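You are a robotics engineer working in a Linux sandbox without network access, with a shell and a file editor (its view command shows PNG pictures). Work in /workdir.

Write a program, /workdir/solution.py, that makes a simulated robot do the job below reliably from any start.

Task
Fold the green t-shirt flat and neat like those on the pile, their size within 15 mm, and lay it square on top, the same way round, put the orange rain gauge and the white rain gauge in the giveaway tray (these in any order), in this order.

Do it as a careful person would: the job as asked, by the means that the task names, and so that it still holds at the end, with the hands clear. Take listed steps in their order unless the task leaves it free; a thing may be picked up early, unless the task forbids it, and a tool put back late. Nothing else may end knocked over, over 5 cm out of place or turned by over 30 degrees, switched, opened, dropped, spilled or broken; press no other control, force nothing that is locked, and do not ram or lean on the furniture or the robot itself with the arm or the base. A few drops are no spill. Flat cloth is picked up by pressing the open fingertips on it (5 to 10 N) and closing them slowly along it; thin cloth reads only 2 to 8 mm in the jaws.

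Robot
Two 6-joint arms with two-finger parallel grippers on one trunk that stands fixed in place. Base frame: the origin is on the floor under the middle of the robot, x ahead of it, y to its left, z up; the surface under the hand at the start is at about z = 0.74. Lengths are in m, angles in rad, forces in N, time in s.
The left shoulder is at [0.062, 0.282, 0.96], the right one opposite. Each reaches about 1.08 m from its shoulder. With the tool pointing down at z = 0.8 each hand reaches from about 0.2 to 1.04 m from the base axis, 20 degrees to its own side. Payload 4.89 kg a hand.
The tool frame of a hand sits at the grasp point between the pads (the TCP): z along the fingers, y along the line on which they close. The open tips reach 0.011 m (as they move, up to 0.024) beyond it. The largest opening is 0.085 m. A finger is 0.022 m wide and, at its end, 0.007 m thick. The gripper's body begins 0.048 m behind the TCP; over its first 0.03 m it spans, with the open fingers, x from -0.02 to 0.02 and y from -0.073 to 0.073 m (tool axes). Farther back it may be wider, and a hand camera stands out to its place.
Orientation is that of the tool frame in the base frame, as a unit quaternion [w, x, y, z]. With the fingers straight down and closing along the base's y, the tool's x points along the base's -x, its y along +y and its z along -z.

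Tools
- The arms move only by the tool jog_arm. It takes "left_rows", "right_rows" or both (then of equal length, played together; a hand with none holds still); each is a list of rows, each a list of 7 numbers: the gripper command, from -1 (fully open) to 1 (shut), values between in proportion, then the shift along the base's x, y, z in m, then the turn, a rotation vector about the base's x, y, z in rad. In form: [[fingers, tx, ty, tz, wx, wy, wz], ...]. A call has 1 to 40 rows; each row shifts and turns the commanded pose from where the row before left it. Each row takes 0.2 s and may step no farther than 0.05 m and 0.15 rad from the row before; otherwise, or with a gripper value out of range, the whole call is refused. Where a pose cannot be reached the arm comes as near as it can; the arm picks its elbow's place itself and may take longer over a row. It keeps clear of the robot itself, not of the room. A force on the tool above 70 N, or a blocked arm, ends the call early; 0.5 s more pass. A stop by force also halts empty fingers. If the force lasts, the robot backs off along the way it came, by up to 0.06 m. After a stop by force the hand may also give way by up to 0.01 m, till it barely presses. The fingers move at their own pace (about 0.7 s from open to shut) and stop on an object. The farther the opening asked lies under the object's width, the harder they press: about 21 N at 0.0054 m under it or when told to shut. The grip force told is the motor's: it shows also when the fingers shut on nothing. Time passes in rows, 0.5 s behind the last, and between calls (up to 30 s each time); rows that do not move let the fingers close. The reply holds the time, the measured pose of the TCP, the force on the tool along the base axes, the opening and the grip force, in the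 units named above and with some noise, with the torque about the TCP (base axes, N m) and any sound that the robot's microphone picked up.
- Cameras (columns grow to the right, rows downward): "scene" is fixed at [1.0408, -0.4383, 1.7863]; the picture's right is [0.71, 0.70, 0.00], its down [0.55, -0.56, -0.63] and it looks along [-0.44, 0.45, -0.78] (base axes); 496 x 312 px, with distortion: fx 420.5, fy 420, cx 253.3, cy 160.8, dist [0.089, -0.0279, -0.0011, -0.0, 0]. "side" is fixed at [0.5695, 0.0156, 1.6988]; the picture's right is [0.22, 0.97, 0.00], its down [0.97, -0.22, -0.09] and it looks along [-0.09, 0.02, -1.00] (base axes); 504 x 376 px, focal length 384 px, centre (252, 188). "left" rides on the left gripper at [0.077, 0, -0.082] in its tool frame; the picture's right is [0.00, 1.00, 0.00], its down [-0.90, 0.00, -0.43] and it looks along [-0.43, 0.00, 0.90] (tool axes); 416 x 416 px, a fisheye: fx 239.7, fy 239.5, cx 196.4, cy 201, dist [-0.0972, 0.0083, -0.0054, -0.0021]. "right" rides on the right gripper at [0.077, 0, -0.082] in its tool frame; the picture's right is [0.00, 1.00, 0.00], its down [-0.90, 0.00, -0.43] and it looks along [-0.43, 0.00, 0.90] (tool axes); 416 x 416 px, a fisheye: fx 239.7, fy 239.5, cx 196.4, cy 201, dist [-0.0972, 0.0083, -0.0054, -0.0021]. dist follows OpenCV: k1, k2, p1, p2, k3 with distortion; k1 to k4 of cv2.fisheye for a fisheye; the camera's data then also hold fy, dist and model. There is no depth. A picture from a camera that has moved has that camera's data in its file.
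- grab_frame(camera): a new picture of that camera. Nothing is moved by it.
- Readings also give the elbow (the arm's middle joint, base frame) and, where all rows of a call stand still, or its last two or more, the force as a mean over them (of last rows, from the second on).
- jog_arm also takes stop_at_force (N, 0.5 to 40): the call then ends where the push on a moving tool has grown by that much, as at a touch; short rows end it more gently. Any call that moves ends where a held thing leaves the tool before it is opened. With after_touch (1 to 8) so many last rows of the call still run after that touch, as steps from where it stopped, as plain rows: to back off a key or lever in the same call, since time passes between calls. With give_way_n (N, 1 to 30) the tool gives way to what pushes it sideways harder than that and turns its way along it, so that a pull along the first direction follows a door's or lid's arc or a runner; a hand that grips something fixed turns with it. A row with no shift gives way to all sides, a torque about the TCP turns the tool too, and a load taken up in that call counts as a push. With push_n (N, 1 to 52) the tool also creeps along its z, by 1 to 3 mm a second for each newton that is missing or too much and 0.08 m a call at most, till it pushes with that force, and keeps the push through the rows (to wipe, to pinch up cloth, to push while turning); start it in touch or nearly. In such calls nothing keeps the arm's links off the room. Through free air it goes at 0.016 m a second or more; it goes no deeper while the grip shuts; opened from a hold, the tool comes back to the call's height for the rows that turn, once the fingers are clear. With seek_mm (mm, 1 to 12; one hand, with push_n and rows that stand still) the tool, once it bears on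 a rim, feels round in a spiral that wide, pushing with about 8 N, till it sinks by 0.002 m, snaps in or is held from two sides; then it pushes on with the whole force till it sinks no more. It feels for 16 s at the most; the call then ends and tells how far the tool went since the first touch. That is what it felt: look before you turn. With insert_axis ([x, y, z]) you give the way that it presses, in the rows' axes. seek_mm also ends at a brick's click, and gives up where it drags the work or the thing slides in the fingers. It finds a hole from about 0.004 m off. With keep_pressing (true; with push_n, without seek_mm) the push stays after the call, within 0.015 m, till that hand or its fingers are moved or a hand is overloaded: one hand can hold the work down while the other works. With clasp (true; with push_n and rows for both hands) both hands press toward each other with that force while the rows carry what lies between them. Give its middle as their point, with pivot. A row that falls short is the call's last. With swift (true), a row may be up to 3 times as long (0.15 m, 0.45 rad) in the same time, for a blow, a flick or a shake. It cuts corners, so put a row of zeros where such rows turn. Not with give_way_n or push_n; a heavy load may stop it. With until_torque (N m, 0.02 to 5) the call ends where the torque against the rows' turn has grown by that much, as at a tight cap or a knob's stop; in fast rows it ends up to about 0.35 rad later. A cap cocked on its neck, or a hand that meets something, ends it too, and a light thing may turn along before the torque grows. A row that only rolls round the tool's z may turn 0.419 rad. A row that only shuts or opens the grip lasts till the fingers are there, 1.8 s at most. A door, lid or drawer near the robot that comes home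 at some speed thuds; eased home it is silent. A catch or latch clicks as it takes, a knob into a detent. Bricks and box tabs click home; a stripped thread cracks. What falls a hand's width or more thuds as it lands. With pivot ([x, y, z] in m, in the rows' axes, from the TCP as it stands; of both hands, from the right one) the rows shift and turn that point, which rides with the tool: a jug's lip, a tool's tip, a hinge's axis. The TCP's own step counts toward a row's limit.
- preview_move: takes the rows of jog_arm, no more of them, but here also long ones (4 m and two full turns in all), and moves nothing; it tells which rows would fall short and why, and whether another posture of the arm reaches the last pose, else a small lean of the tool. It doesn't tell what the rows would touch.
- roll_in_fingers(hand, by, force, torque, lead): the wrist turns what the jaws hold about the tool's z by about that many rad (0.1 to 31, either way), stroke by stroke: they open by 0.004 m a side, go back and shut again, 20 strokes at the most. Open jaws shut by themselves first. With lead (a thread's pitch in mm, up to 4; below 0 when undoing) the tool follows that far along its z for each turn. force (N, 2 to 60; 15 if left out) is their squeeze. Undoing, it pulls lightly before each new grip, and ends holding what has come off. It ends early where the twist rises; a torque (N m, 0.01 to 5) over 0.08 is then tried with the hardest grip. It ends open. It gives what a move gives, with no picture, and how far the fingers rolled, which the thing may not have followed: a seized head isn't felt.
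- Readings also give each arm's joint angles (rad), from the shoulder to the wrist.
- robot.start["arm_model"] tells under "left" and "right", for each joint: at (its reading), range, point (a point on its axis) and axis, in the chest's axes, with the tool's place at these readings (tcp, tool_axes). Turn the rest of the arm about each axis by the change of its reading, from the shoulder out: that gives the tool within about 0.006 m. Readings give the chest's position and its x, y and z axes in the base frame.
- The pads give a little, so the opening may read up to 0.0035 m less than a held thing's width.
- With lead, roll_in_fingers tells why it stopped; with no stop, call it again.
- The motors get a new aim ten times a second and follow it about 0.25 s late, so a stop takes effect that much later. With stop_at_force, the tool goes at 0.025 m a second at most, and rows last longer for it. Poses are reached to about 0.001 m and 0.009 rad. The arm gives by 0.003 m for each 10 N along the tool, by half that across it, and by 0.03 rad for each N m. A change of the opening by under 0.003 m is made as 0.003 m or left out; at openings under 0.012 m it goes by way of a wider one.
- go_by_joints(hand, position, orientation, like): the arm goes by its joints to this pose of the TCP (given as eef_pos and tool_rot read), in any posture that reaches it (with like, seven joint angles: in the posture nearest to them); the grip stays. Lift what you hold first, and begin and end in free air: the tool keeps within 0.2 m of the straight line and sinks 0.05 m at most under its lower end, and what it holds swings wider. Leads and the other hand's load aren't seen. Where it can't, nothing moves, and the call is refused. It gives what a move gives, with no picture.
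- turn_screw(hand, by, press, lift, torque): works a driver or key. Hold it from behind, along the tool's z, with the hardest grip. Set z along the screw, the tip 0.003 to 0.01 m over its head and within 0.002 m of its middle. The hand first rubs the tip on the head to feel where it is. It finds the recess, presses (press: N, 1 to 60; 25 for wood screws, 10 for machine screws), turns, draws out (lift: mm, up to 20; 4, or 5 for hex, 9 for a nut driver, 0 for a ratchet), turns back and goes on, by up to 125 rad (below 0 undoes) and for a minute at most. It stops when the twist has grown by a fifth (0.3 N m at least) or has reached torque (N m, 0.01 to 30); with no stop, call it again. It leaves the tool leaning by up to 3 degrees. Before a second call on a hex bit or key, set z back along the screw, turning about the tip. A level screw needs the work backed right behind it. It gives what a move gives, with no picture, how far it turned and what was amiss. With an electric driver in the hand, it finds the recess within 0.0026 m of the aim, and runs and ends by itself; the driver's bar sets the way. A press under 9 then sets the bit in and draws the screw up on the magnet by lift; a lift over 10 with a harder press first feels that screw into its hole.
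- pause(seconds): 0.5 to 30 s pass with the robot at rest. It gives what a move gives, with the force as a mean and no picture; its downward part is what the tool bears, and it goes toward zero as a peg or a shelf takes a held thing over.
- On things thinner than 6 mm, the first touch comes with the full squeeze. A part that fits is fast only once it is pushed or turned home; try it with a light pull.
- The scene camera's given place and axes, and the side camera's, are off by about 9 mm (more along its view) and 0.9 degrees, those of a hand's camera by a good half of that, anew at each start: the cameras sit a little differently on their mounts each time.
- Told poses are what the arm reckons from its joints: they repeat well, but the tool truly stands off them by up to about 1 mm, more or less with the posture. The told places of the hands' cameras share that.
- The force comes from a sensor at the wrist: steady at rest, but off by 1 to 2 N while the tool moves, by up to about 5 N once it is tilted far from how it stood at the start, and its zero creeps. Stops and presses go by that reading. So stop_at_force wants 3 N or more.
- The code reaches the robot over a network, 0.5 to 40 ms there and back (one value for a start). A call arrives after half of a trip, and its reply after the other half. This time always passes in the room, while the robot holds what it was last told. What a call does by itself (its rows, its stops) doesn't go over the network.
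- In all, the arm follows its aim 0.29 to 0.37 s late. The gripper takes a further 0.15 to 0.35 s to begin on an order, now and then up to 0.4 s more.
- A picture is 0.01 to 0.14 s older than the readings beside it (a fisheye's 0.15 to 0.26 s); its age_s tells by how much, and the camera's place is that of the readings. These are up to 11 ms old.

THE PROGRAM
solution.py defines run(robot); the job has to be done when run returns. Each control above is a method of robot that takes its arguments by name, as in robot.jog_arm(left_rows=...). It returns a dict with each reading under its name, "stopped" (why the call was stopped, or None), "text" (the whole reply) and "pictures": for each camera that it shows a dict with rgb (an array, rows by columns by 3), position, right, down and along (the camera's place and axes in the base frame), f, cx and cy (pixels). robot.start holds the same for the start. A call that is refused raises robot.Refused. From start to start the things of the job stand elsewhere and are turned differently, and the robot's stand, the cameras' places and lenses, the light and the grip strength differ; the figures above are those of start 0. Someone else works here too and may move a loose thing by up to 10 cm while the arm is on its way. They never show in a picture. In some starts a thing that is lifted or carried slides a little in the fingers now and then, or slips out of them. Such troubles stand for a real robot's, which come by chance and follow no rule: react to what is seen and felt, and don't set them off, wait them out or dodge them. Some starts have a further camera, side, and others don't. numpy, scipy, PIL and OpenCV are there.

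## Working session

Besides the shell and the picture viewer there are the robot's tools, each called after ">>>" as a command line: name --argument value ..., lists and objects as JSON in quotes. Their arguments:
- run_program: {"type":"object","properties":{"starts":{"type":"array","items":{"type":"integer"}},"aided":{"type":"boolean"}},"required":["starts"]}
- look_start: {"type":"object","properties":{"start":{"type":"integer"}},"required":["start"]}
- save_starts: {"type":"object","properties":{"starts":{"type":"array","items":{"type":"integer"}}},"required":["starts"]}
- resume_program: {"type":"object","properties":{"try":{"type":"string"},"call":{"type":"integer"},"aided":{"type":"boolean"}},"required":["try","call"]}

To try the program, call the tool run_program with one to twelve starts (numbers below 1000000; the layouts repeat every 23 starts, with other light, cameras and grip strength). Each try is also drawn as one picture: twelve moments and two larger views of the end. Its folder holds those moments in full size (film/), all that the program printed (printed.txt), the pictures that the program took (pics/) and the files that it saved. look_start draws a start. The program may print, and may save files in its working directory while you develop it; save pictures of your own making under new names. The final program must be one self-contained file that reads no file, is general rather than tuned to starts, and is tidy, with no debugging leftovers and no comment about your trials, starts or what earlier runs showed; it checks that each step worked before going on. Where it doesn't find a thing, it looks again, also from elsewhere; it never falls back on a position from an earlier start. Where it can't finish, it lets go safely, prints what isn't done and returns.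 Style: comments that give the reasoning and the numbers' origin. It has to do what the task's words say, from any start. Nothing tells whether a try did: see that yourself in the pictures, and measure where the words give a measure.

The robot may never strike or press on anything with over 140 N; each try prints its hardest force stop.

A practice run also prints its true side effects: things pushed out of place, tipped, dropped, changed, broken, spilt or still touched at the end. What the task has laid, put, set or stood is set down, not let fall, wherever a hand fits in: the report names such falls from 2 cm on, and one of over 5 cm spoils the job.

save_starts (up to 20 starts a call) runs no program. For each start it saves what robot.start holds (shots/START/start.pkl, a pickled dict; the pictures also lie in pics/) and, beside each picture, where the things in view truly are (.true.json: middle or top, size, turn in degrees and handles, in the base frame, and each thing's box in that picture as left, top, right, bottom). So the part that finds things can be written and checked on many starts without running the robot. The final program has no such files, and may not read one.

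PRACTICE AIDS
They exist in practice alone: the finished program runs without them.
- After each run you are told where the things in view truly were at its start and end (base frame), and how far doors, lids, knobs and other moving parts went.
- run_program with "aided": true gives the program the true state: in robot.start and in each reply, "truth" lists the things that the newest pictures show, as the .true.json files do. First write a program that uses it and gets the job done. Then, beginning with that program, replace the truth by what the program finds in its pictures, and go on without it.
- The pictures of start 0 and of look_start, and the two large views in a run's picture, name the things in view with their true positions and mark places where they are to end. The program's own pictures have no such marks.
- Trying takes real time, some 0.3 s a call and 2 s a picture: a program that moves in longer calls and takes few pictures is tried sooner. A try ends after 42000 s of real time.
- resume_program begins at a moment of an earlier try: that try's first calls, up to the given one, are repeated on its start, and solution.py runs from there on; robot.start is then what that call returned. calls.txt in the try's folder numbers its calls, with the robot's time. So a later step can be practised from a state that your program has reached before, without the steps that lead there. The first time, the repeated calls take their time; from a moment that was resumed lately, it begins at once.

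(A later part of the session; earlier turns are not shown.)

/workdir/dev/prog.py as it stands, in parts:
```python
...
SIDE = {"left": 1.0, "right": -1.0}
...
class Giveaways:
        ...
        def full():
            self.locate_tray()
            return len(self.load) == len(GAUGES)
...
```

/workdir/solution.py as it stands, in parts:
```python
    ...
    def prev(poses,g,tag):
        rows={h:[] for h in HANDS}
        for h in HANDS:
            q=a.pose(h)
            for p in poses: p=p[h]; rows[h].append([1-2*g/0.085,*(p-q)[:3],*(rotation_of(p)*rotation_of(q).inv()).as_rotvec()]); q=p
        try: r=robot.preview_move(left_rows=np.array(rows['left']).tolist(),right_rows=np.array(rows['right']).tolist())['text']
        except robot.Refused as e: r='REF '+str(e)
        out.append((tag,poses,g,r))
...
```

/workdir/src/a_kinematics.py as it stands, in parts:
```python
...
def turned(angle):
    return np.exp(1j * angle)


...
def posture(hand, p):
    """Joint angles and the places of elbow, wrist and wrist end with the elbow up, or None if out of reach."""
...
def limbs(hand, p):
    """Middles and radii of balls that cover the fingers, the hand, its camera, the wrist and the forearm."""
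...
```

>>> run_program --starts '[19,20,5,2]' --aided true

```text
start 19: the program ran to its end; ended at 6 s after 220 calls; force stops 0; side effects: none; picture: runs/023_start19/film.png
truly, at the start (base frame, m): green t-shirt middle [0.951, -0.34, 0.766], its own corners (two of the hem, then the upper outer ends) [[0.909, -0.382, 0.746], [0.916, -0.329, 0.742], [0.973, -0.367, 0.741], [0.894, -0.205, 0.747]], the middle of its top edge [0.974, -0.289, 0.742], 20% lying open; orange rain gauge middle [0.792, 0.138, 0.788], turned -138.0 degrees; giveaway tray top [0.813, -0.059, 0.744], turned 168.0 degrees; white rain gauge middle [0.901, 0.107, 0.788], turned -134.0 degrees; giveaway tray middle [0.813, -0.059, 0.76], turned 168.0 degrees
truly, at the end (base frame, m): green t-shirt middle [0.951, -0.34, 0.766], its own corners (two of the hem, then the upper outer ends) [[0.909, -0.382, 0.746], [0.916, -0.329, 0.742], [0.973, -0.367, 0.741], [0.894, -0.205, 0.747]], the middle of its top edge [0.974, -0.289, 0.742], 20% lying open; orange rain gauge middle [0.792, 0.138, 0.788], turned -138.0 degrees; giveaway tray top [0.813, -0.059, 0.744], turned 168.0 degrees; white rain gauge middle [0.901, 0.107, 0.788], turned -134.0 degrees; giveaway tray middle [0.813, -0.059, 0.76], turned 168.0 degrees

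start 20: the program ran to its end; ended at 9 s after 220 calls; force stops 0; side effects: none; picture: runs/023_start20/film.png
truly, at the start (base frame, m): green t-shirt middle [0.891, 0.088, 0.766], its own corners (two of the hem, then the upper outer ends) [[0.841, 0.055, 0.746], [0.858, 0.106, 0.742], [0.907, 0.057, 0.741], [0.863, 0.231, 0.747]], the middle of its top edge [0.923, 0.133, 0.742], 20% lying open; orange rain gauge middle [0.773, 0.302, 0.788], turned 61.0 degrees; giveaway tray top [0.725, 0.464, 0.744], turned -90.0 degrees; white rain gauge middle [0.917, 0.445, 0.788], turned 84.0 degrees; giveaway tray middle [0.725, 0.464, 0.76], turned -90.0 degrees
truly, at the end (base frame, m): green t-shirt middle [0.891, 0.088, 0.766], its own corners (two of the hem, then the upper outer ends) [[0.841, 0.055, 0.746], [0.858, 0.106, 0.742], [0.907, 0.057, 0.741], [0.863, 0.231, 0.747]], the middle of its top edge [0.923, 0.133, 0.742], 20% lying open; orange rain gauge middle [0.773, 0.302, 0.788], turned 61.0 degrees; giveaway tray top [0.725, 0.464, 0.744], turned -90.0 degrees; white rain gauge middle [0.917, 0.445, 0.788], turned 84.0 degrees; giveaway tray middle [0.725, 0.464, 0.76], turned -90.0 degrees

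start 5: the program ran to its end; ended at 11 s after 220 calls; force stops 0; side effects: none; picture: runs/023_start5/film.png
truly, at the start (base frame, m): green t-shirt middle [0.924, -0.192, 0.766], its own corners (two of the hem, then the upper outer ends) [[0.865, -0.201, 0.746], [0.901, -0.162, 0.742], [0.925, -0.227, 0.741], [0.957, -0.05, 0.747]], the middle of its top edge [0.972, -0.164, 0.742], 20% lying open; orange rain gauge middle [0.752, 0.37, 0.788], turned -165.0 degrees; giveaway tray top [0.766, 0.077, 0.744], turned -77.0 degrees; white rain gauge middle [0.922, 0.323, 0.788], turned -155.0 degrees
truly, at the end (base frame, m): green t-shirt middle [0.924, -0.192, 0.766], its own corners (two of the hem, then the upper outer ends) [[0.865, -0.201, 0.746], [0.901, -0.162, 0.742], [0.925, -0.227, 0.741], [0.957, -0.05, 0.747]], the middle of its top edge [0.972, -0.164, 0.742], 20% lying open; orange rain gauge middle [0.752, 0.37, 0.788], turned -165.0 degrees; giveaway tray top [0.766, 0.077, 0.744], turned -77.0 degrees; white rain gauge middle [0.922, 0.323, 0.788], turned -155.0 degrees

start 2: the program ran to its end; ended at 8 s after 220 calls; force stops 0; side effects: none; picture: runs/023_start2/film.png
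truly, at the start (base frame, m): green t-shirt middle [0.826, -0.377, 0.766], its own corners (two of the hem, then the upper outer ends) [[0.784, -0.418, 0.746], [0.791, -0.365, 0.742], [0.848, -0.404, 0.741], [0.771, -0.241, 0.747]], the middle of its top edge [0.849, -0.326, 0.742], 20% lying open; orange rain gauge middle [0.942, 0.064, 0.788], turned -45.0 degrees; giveaway tray top [0.768, 0.021, 0.744], turned -89.0 degrees; white rain gauge middle [0.899, -0.088, 0.788], turned -13.0 degrees; giveaway tray middle [0.768, 0.021, 0.76], turned -89.0 degrees
truly, at the end (base frame, m): green t-shirt middle [0.826, -0.377, 0.766], its own corners (two of the hem, then the upper outer ends) [[0.784, -0.418, 0.746], [0.791, -0.365, 0.742], [0.848, -0.404, 0.741], [0.771, -0.241, 0.747]], the middle of its top edge [0.849, -0.326, 0.742], 20% lying open; orange rain gauge middle [0.942, 0.064, 0.788], turned -45.0 degrees; giveaway tray top [0.768, 0.021, 0.744], turned -89.0 degrees; white rain gauge middle [0.899, -0.088, 0.788], turned -13.0 degrees; giveaway tray middle [0.768, 0.021, 0.76], turned -89.0 degrees
```

```bash
cd /workdir && cat > tmp/e7.py <<'EOF'
import sys,glob,pickle,re,collections; sys.path[:0]=['/workdir/dev']
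from prog import *
np.set_printoptions(precision=2,suppress=True,linewidth=200)
D=sum((pickle.load(open(f,'rb')) for f in sorted(glob.glob('runs/023_*/prev.pkl'))),[])
def first(t):
    m=re.findall(r'(left|right) hand would fall short: [^(]*\(row (\d+): ([^;]*)',t)
    return min(((int(r)-1,h,w) for h,r,w in m),default=None)
if __name__=='__main__':
    C=collections.Counter((tag[:4],(first(t) or (0,0,t[:40]))[2][:90],(first(t) or (9,))[0]<2) for tag,p,g,t in D)
    for k,v in C.most_common(): print(v,k)
    R=[]
    for tag,p,g,t in D:
        f=first(t)
        if tag[:4]=='beam' and f and 'joint' not in f[2]:
            h=tag[5:]; q=p[f[0]][h]
            if q[3]==0 and not q[4:].any(): R.append((q[2],round(q[1]*SIDE[h],2),round(q[0],3)))
    for z in sorted(set(r[0] for r in R)): print(z,[(float(r[1]),float(r[2])) for r in sorted(R) if r[0]==z])
EOF
python tmp/e7.py
```

```text
328 ('arms', 'every row is in reach', False)
201 ('beam', "the arm would meet the robot's body", False)
160 ('beam', 'every row is in reach', False)
100 ('arms', 'the arm would meet the other arm', False)
65 ('beam', 'the arm would meet the other arm', False)
12 ('arms', "the arm would meet the robot's body", True)
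5 ('beam', "the arm can't take that pose from this posture", False)
5 ('beam', 'joint 3 at its end (1 is at the shoulder)', True)
4 ('beam', 'joint 6 at its end (1 is at the shoulder)', False)
0.765 [(-0.23, 0.22), (-0.09, 0.172), (-0.02, 0.172)]
0.78 [(-0.33, 0.276), (-0.26, 0.252), (-0.14, 0.172), (-0.1, 0.172), (0.06, 0.172), (0.1, 0.172), (0.29, 0.292), (0.51, 0.308), (0.54, 0.3)]
0.8 [(0.03, 0.172), (0.11, 0.172), (0.41, 0.316), (0.45, 0.316), (0.5, 0.308), (0.59, 0.252), (0.65, 0.172)]
0.82 [(-0.19, 0.188), (0.42, 0.308)]
0.85 [(-0.33, 0.3), (-0.28, 0.3)]
0.88 [(-0.35, 0.292), (0.35, 0.26), (0.5, 0.244), (0.55, 0.22)]
0.92 [(-0.34, 0.292), (0.36, 0.252), (0.57, 0.204)]
1.0 [(-0.17, 0.188), (0.43, 0.268), (0.43, 0.268)]
1.1 [(0.39, 0.236), (0.46, 0.228), (0.53, 0.124)]
1.25 [(-0.15, 0.204), (0.51, 0.148)]
```

```bash
cd /workdir && cat > tmp/e8.py <<'EOF'
import sys; sys.path[:0]=['/workdir/tmp']
from e7 import *
NAMES=['fing']*3+['palm']*3+['neck']*7+['cam']+['w2']*5+['w1']*5+['fore']*12
def upper(h,p):
    j,(e,w,_)=posture(h,p); off=-SIDE[h]*0.138*xyz(1j*turned(-SIDE[h]*j[0]),0)
    return np.c_[np.linspace(BASE[h]+off,e+off,12),np.full(12,0.06)]
def near(A,B):
    d=np.linalg.norm(A[:,None,:3]-B[:,:3],axis=-1)-A[:,None,3]-B[:,3]; i,j=np.unravel_index(d.argmin(),d.shape); return d[i,j],i,j
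def beam(A):
    d=np.linalg.norm(np.maximum(np.abs(A[:,:3]-[0.03,0,0.77])-[0.12,0.52,0.03],0),axis=1)-A[:,3]; return d.min(),d.argmin(),0
col=lambda x,y,r,a,b:np.c_[np.linspace([x,y,a],[x,y,b],14),np.full(14,r)]
if __name__=='__main__':
  T=collections.defaultdict(list)
  for tag,p,g,t in D:
    f=first(t)
    if not f or 'meet' not in f[2] or f[0]<2: continue
    q=p[f[0]]
    if not all(posture(h,q[h]) for h in HANDS): continue
    L={h:limbs(h,q[h]) for h in HANDS}; c={}
    for h in HANDS:
        o=HANDS[h=='left']
        if 'body' in f[2]:
            c['beam',h]=beam(L[h]); c['base',h]=near(L[h][:24],col(*BASE[h][:2],0.06,0.8,0.96)); c['mast',h]=near(L[h],col(-0.03,0,0.03,0.8,1.5)); c['ownup',h]=near(L[h][:21],upper(h,q[h]))
        else:
            c['up',h]=near(L[h],upper(o,q[o])); c['obase',h]=near(L[h],col(*BASE[o][:2],0.06,0.8,0.96))
    if 'other' in f[2]: c['limbs','left']=near(L['left'],L['right'])
    k=min(c,key=lambda k:c[k][0]); T[k[0],NAMES[c[k][1]],NAMES[c[k][2]] if k[0]=='limbs' else min(c[k][2],1) if 'up' in k[0] else ''].append(c[k][0])
  for k,v in sorted(T.items()): print(k,len(v),np.round(np.percentile(v,[0,25,50,75,100])*1e3))
EOF
python tmp/e8.py
```

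```text
('base', 'cam', '') 1 [45. 45. 45. 45. 45.]
('base', 'fing', '') 1 [27. 27. 27. 27. 27.]
('beam', 'fing', '') 72 [-34. -12. -12.  20.  30.]
('beam', 'palm', '') 9 [19. 19. 21. 24. 27.]
('mast', 'fore', '') 4 [ 9. 30. 41. 47. 54.]
('ownup', 'cam', np.int64(0)) 14 [ 7. 16. 18. 23. 37.]
('ownup', 'fing', np.int64(0)) 14 [ 8. 36. 40. 67. 89.]
('ownup', 'fing', np.int64(1)) 3 [54. 64. 74. 75. 75.]
('ownup', 'palm', np.int64(0)) 15 [16. 30. 34. 36. 44.]
('ownup', 'w2', np.int64(1)) 66 [18. 24. 25. 29. 33.]
('up', 'cam', np.int64(0)) 13 [11. 13. 16. 18. 21.]
('up', 'cam', 1) 30 [-23.   1.  12.  19.  31.]
('up', 'neck', np.int64(0)) 1 [16. 16. 16. 16. 16.]
('up', 'neck', 1) 3 [18. 26. 34. 47. 60.]
('up', 'palm', np.int64(0)) 5 [23. 24. 25. 29. 37.]
('up', 'palm', 1) 14 [-1. 24. 29. 35. 51.]
('up', 'w2', 1) 99 [-25.   9.  16.  21.  38.]
```

```bash
cd /workdir && ls && wc -l src/*.py && cat src/a_kinematics.py src/c_arms.py
```

```text
dev
old
pics
runs
shots
solution.py
src
start0
tmp
  247 src/a_kinematics.py
  281 src/b_pictures.py
  131 src/c_arms.py
  272 src/d_things.py
  131 src/e_pile.py
  407 src/f_shirt.py
   41 src/g_run.py
 1510 total
"""Fold the green t-shirt, lay it on the pile, then stand both rain gauges in the giveaway tray.

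Spreading and folding the shirt takes two hands and most of the table that both can reach. So the gauges and
the tray are first set aside, and the pile is slid into the hands' common reach; tray and pile go back to
their places afterwards. Everything is found with the hand cameras. Places on the table are complex numbers
x + iy in the base frame, and ways (directions) are complex numbers of size 1.
"""
import re
from contextlib import suppress
from itertools import cycle

import cv2
import numpy as np
from scipy import ndimage
from scipy.optimize import least_squares
from scipy.spatial import cKDTree
from scipy.spatial.transform import Rotation

HANDS = ("left", "right")
SIDE = {"left": 1.0, "right": -1.0}
UP = np.array([0.0, 0.0, 1.0])
TABLE = 0.74


class Setback(Exception):
    """A step did not work out; the caller lets go, looks again and goes on from what it sees."""


def cx(xy):
    return xy[..., 0] + 1j * xy[..., 1]


def vec(z):
    return np.stack([np.real(z), np.imag(z)], -1)


def xyz(point, z):
    return np.stack(np.broadcast_arrays(np.real(point), np.imag(point), z), -1).astype(float)


def direction(z):
    return z / (abs(z) + 1e-12)


def turned(angle):
    return np.exp(1j * angle)


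def wrap(angle):
    return (angle + np.pi) % (2 * np.pi) - np.pi


# ---------------------------------------------------------------------------------------------------------
# Tool poses, reach and clearance

# The arms' geometry and joint ranges, as in robot.start["arm_model"].
BASE = {h: np.array([0.06, 0.42 * SIDE[h], 0.96]) for h in HANDS}
UPPER_ARM, FOREARM, WRIST_OFFSET, WRIST_LINK, TOOL_LENGTH = 0.425, 0.392, 0.134, 0.1, 0.242
JOINT_LOW = np.array([-2.967, -1.658, 0.035, -1.152, -2.967, -3.054])
JOINT_HIGH = np.array([2.967, 1.955, 2.862, 4.765, 2.967, 3.054])
FINGERS_DOWN = Rotation.from_quat([0, 1, 0, 0])
MAX_OPENING = 0.085
TIPS, OPEN_TIPS = 0.023, 0.011  # how far the nearly shut and the open fingers end beyond the TCP
CLEARANCE = 0.028  # between the arms; the robot's own guard halts them at about 0.01


def pose(point, z, yaw=0.0, lean=0j):
    """A tool pose as six numbers: place, yaw (not wrapped; at 0 the fingers close along y), and the lean,
    which is the way toward which the fingers point times their angle from straight down."""
    return np.array([point.real, point.imag, z, yaw, lean.real, lean.imag], float)


def rotation_of(p):
    return Rotation.from_rotvec([p[5], -p[4], 0]) * Rotation.from_euler("z", p[3]) * FINGERS_DOWN


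def shifted(p, by=0j, dz=0.0):
    return p + pose(by, dz)


def advanced(p, distance):
    """The pose moved along its fingers."""
    step = rotation_of(p).apply(distance * UP)
    return shifted(p, cx(step), step[2])


def outward(hand, point):
    """Heading of the arm's plane when its tool is over a point."""
    ray = point - cx(BASE[hand])
    return np.angle(ray) + SIDE[hand] * np.arcsin(WRIST_OFFSET / max(abs(ray), 0.2))


def posture(hand, p):
    """Joint angles and the places of elbow, wrist and wrist end with the elbow up, or None if out of reach."""
    side, axes = SIDE[hand], rotation_of(p).as_matrix()
    end = p[:3] - TOOL_LENGTH * axes[:, 2] - BASE[hand]
    if abs(cx(end)) < WRIST_OFFSET + 0.02:
        return None
    pan = np.angle(cx(end)) + side * np.arcsin(WRIST_OFFSET / abs(cx(end)))
    out, across = np.array([[np.cos(pan), np.sin(pan), 0], [-np.sin(pan), np.cos(pan), 0]])
    link = (axes[:, 2] @ out) * UP - axes[2, 2] * out
    link /= np.linalg.norm(link) + 1e-12
    wrist = end - WRIST_LINK * link
    r, z = wrist @ out, wrist[2]
    cosine = (r * r + z * z - UPPER_ARM ** 2 - FOREARM ** 2) / (2 * UPPER_ARM * FOREARM)
    if abs(cosine) > 1:
        return None
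    bend = np.arccos(cosine)
    lift = np.arctan2(r, z) - np.arctan2(FOREARM * np.sin(bend), UPPER_ARM + FOREARM * cosine)
    pitch = (lift + bend + np.arctan2(link[2], link @ out) + 1.35) % (2 * np.pi) - 1.35
    swing = wrap(np.pi / 2 + side * np.arcsin(np.clip(axes[:, 2] @ across, -1, 1)))
    roll = side * np.arctan2(-axes[:, 1] @ link, -axes[:, 0] @ link)
    elbow = UPPER_ARM * (np.sin(lift) * out + np.cos(lift) * UP)
    return np.array([-side * pan, lift, bend, pitch, swing, roll]), BASE[hand] + np.array([elbow, r * out + z * UP, end])


def reachable(hand, p, bend=0.3):
    """In reach with the elbow still bent, off the joints' stops and without the wrist rolling over."""
    found = posture(hand, p)
    if found is None:
        return False
    joints = found[0]
    return bool(joints[2] > bend and np.all(joints > JOINT_LOW + 0.06) and np.all(joints < JOINT_HIGH - 0.06)
                and abs(p[3] - outward(hand, cx(p))) < 3.2)


def leaned(hand, point, z, yaw=0.0, lean=0j, beyond=0.0):
    """The pose that the arm reaches with the least further lean (outward, or inward near its base), or None.
    The place is that of the point which lies `beyond` the TCP."""
    way = turned(outward(hand, point)) * np.sign(abs(point - cx(BASE[hand])) - 0.5)
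    for more in np.arange(0, 1.3, 0.05):
        p = advanced(pose(point, z, yaw, lean + more * way), -beyond)
        if reachable(hand, p):
            return p
    return None


def nearly_over(hand, point, z):
    """The pose over a point, or as little nearer to the arm's base as the reach demands."""
    inward = direction(cx(BASE[hand]) - point)
    poses = (leaned(hand, point + distance * inward, z) for distance in np.arange(0, 0.5, 0.02))
    return next((p for p in poses if p is not None), None)


def limbs(hand, p):
    """Middles and radii of balls that cover the fingers, the hand, its camera, the wrist and the forearm."""
    joints, (elbow, wrist, end) = posture(hand, p)
    knee = wrist - SIDE[hand] * WRIST_OFFSET * xyz(1j * turned(-SIDE[hand] * joints[0]), 0)
    tip, root, left, right, neck, camera = p[:3] + rotation_of(p).apply(
        [[0, 0, 0], [0, 0, -0.04], [0, -0.035, -0.07], [0, 0.035, -0.07], [0, 0, -0.11], [0.077, 0, -0.1]])
    parts = [(tip, root, 3, 0.034), (left, right, 3, 0.03), (neck, end, 7, 0.042), (camera, camera, 1, 0.025),
             (end, knee, 5, 0.05), (knee, wrist, 5, 0.05), (wrist, elbow, 12, 0.05)]
    return np.vstack([np.c_[np.linspace(a, b, count), np.full(count, radius)] for a, b, count, radius in parts])


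def gap(first, second):
    return np.min(np.linalg.norm(first[:, None, :3] - second[:, :3], axis=-1) - first[:, None, 3] - second[:, 3])


def least_gap(path, checks=8):
    """The least distance between the arms on straight moves along a path of pose pairs."""
    least = 1.0
    for a, b in zip(path, path[1:]):
        for k in np.arange(1, checks + 1) / checks:
            between = {h: a[h] + k * (b[h] - a[h]) for h in HANDS}
            if all(posture(h, p) for h, p in between.items()):
                least = min(least, gap(*[limbs(h, between[h]) for h in HANDS]))
    return least


def in_reach(*steps):
    return all(p is not None for step in steps for p in step.values())


def pinch_options(hand, point, closing, surface, turn, shift):
    """Costs and poses for pinching cloth. The tool leans only about the line on which the fingers close,
    so both tips bear on the cloth; where that is not enough, that line swivels."""
    options = []
    for swivel in (0, 0.4, -0.4, 0.8, -0.8, 1.2, -1.2, 1.57):
        for half_turns in (-1, 0, 1):
            yaw = wrap(np.angle(closing) - np.pi / 2 + swivel) + half_turns * np.pi
            twist = max(abs(yaw - outward(hand, point)), abs(yaw + turn - outward(hand, point + shift)))
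            for lean in (0, 0.17, -0.17, 0.34, -0.34, 0.5, -0.5, 0.65, -0.65) if twist < 2.8 else ():
                # A leaning tip, 0.022 wide, meets the cloth with its corner.
                tips = pose(point, surface - 0.0005 + 0.008 * abs(np.sin(lean)), yaw, lean * turned(yaw))
                options.append((abs(swivel) + 0.8 * abs(lean) + 0.1 * twist, advanced(tips, 0.001 - TIPS)))
    return sorted(options, key=lambda option: option[0])


def plan_pinch(targets, surface=TABLE, turn=0.0, shift=0j, standing=None):
    """The cheapest poses for one or two hands that are in reach and clear of each other, or None.
    targets holds (point, closing way) by hand; the wrists keep room for the turn and shift to come;
    standing is the pose of a hand that stays."""
    options = {h: pinch_options(h, *targets[h], surface, turn, shift) if h in targets else [(0, standing)]
               for h in HANDS}
    known = {}

    def balls(hand, k):
        if (hand, k) not in known:
            p = options[hand][k][1]
            fits = reachable(hand, p) and reachable(hand, shifted(p, dz=0.08), 0.15) if hand in targets else posture(hand, p)
            known[hand, k] = limbs(hand, p) if fits else None
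        return known[hand, k]

    costs = np.add.outer(*[[option[0] for option in options[h]] for h in HANDS])
    for i, j in zip(*np.unravel_index(np.argsort(costs, axis=None, kind="stable"), costs.shape)):
        left, right = balls("left", i), balls("right", j)
        if left is not None and right is not None and gap(left, right) > CLEARANCE:
            return {h: options[h][k][1] for h, k in zip(HANDS, (i, j)) if h in targets}
    return None


def turn_between(first, last):
    """The turn from one line between the hands to another, the way round that does not cross the arms."""
    return np.angle(last / 1j) - np.angle(first / 1j)


class Hold:
    """Cloth pinched by both hands: the middle between the fingertips and the line from the right to the left."""

    def __init__(self, poses):
        self.poses = poses
        left, right = (cx(advanced(poses[h], TIPS)) for h in HANDS)
        self.middle, self.line = (left + right) / 2, left - right

    def at(self, middle, line, z, tilt=0.0, lean=0j):
        """Poses with the fingertips at the ends of line, the left ones lower by tilt. The tools turn along with
        the cloth, and each wrist leans out to its own side if the arms come too near."""
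        turn = turn_between(self.line, line)
        leans = {h: cx(p[4:]) * turned(turn) + lean for h, p in self.poses.items()}
        # Leaning by over 0.75 near the table would bring the hand's camera down on it.
        leans = {h: lean * 0.75 / max(abs(lean), 0.75) for h, lean in leans.items()}
        for apart in (0, 0.08, 0.16, 0.24, 0.32):
            poses = {h: leaned(h, middle + SIDE[h] * line / 2, z - SIDE[h] * tilt / 2, p[3] + turn,
                               leans[h] - 1j * SIDE[h] * apart, TIPS)
                     for h, p in self.poses.items()}
            if not in_reach(poses) or gap(*[limbs(h, poses[h]) for h in HANDS]) > CLEARANCE + 0.005:
                break
        return poses

    def swung(self, first, last, tilt=0.0):
        """Steps from one (middle, line, height) to another along which the hands keep their distance."""
        (a, line, low), (b, end, high) = first, last
        turn = turn_between(line, end)
        shares = np.linspace(0, 1, 2 + int(abs(turn) / 0.35 + (abs(b - a) + abs(high - low)) / 0.25))[1:]
        return [self.at(a + k * (b - a), line * abs(end / line) ** k * turned(k * turn), low + k * (high - low), k * tilt)
                for k in shares]
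# ---------------------------------------------------------------------------------------------------------
# Moving the arms

ROW_TIME = 0.2
STILL = {"time": 0.4}  # the arm follows 0.37 s late, and a picture is up to 0.26 s old
PLY = 0.0015  # jaws that read less than this are empty


class Arms:
    def __init__(self, robot):
        self.robot, self.state = robot, robot.start
        self.opening = {h: robot.start[h + "_grip_width"] for h in HANDS}
        self.mount = {h: np.zeros(6) for h in HANDS}
        self.holding, self.left_over = set(), ()

    def pose(self, hand):
        w, x, y, z = self.state[hand + "_tool_rot"]
        rotation = Rotation.from_quat([x, y, z, w])
        fingers = rotation.apply(UP)
        lean = np.arccos(np.clip(-fingers[2], -1, 1)) * direction(cx(fingers))
        yaw = -(rotation_of(pose(0j, 0, 0, lean)).inv() * rotation).as_rotvec()[2]
        joints, place = self.state[hand + "_joint angles"], np.array(self.state[hand + "_eef_pos"])
        near = SIDE[hand] * (joints[6] - joints[0])
        return pose(cx(place), place[2], near + wrap(yaw - near), lean)

    def width(self, hand):
        return self.state[hand + "_grip_width"]

    def play(self, *steps, speed=0.24, **options):
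        """Steps are dicts: a pose under a hand's name, an opening under "left_grip" or "right_grip",
        and a "speed" or a least "time". Returns why the arms stopped early, or None."""
        if not in_reach(*steps):
            raise Setback("a pose is out of reach")
        hands = [h for h in HANDS if any(h in step or h + "_grip" in step for step in steps)]
        now, opening = {h: self.pose(h) for h in hands}, self.opening
        rows, asked = {h: [] for h in hands}, []
        stretch = 3 if options.get("swift") else 1
        for number, step in enumerate(steps):
            goal = {h: step.get(h, now[h]) for h in hands}
            opening = {h: step.get(h + "_grip", opening[h]) for h in HANDS}
            pace = min(step.get("speed", speed) * ROW_TIME, 0.049 * stretch)
            count = int(np.ceil(max([1, step.get("time", 0) / ROW_TIME - 1e-6]
                                    + [np.linalg.norm((goal[h] - now[h])[:3]) / pace for h in hands]
                                    + [np.linalg.norm((goal[h] - now[h])[3:]) / (0.13 * stretch) for h in hands])))
            for h in hands:
                between = np.linspace(now[h], goal[h], count + 1)
                rows[h] += [[np.clip(1 - 2 * opening[h] / MAX_OPENING, -1, 1), *(b - a)[:3],
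                             *(rotation_of(b) * rotation_of(a).inv()).as_rotvec()] for a, b in zip(between, between[1:])]
            asked += [(number, opening)] * count
            now = goal
        for first in range(0, len(asked), 40):
            self.state = self.robot.jog_arm(**{h + "_rows": np.array(rows[h][first:first + 40]).tolist() for h in hands},
                                            **options)
            row = re.search(r"row (\d+)", self.state["stopped"] or "")
            number, self.opening = asked[min(first + (int(row.group(1)) if row else 40), len(asked)) - 1]
            if self.state["stopped"]:
                self.left_over = steps[number:]
                return self.state["stopped"]
        # An arm that would meet the other one, or cannot reach, halts without a word.
        if any(np.linalg.norm((self.pose(h) - now[h])[:3]) > 0.025 for h in hands):
            return "an arm fell short"
        return None

    def move(self, *steps, **options):
        """Play steps to their end. Something that only shifts in the jaws can be reported as lost, so the
        opening decides whether it is."""
        for _ in range(4):
            stopped = self.play(*steps, **options)
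            if any(self.width(h) < PLY for h in self.holding):
                raise Setback("the load slipped out of the fingers")
            if not stopped:
                return
            if "left the tool" not in stopped:
                break
            steps = self.left_over
        raise Setback(stopped)

    def touches(self, *steps):
        """Play steps slowly; whether they ended at a touch."""
        return self.play(*steps, stop_at_force=3) is not None

    def travel(self, goals, *then, **grips):
        """Hands go to their goals, together or one after the other, whichever keeps them farthest apart."""
        if not in_reach(goals):
            raise Setback("a pose is out of reach")
        now = {h: self.pose(h) for h in HANDS}
        plans = [[goals]] + [[{h: goals[h]}, goals] for h in goals if len(goals) == 2]
        steps = max(plans, key=lambda plan: min(least_gap([now] + [{**now, **step} for step in plan]), 0.05))
        self.move(*[{**step, **grips, "speed": 0.55} for step in steps], *then, swift=True)

    def raised(self, hand, dz):
        p = self.pose(hand)
        return leaned(hand, cx(p), p[2] + dz, p[3], cx(p[4:]))

    def picture(self, hand):
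        cam = dict(self.robot.grab_frame(camera=hand)["pictures"][hand])
        cam.update({key: np.array(cam[key], float) for key in ("position", *AXES)})
        return remounted(cam, self.mount[hand])

    def view(self, hand, point, z, **others):
        """The picture of a hand whose open fingers aim at a point of the table from about that height."""
        self.travel({hand: leaned(hand, point, TABLE, beyond=z - TABLE), **others}, STILL, **{hand + "_grip": MAX_OPENING})
        return self.picture(hand)

    def calibrate(self, hand, point, z, find):
        """Learn a camera's mount error by looking at one mark from all round. find(cam, point) gives the mark's
        place at height z, or None. Returns the place, or None if the mark did not hold still or was hidden."""
        out, cams = outward(hand, point), []
        # Yaw and lean relative to the arm, the camera's distance, and where in the picture the mark is to lie.
        for yaw, lean, distance, right, down in (
                (1.7, 0.7, 0.45, 0, 0), (1.7, 0.3, 0.25, 0, -0.4), (0, 0.35, 0.4, 0.6, -0.2), (0, 0.3 + 0.5j, 0.3, 0, -0.2),
                (0, 0.7, 0.35, 0, -0.75), (0, 0.3 - 0.5j, 0.3, 0, -0.2), (0, 0.35, 0.4, -0.6, -0.2),
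                (-1.7, 0.3, 0.25, 0, -0.4), (-1.7, 0.7, 0.45, 0, 0)):
            p = pose(point, z, out + yaw, lean * turned(out))
            ray = np.array([-0.43 - 0.9 * down, right, 0.9 - 0.43 * down])
            p[:3] -= rotation_of(p).apply(np.array([0.077, 0, -0.082]) + distance * ray / np.linalg.norm(ray))
            p[2] = max(p[2], TABLE + 0.17)
            if reachable(hand, p):
                self.travel({hand: p}, STILL)
                cams.append(self.picture(hand))
        error, mark = np.zeros(6), xyz(point, z)
        for _ in range(2):
            seen = [(cam, find(remounted(cam, error), cx(mark))) for cam in cams]
            sightings = [(cam, project(remounted(cam, error), xyz(found, mark[2]))) for cam, found in seen if found]
            if len(sightings) < 5:
                return None
            error, mark, misfit = fit_mount(sightings, mark)
        if misfit > 1.5:
            return None
        self.mount[hand] = self.mount[hand] + error
        return cx(mark)
```

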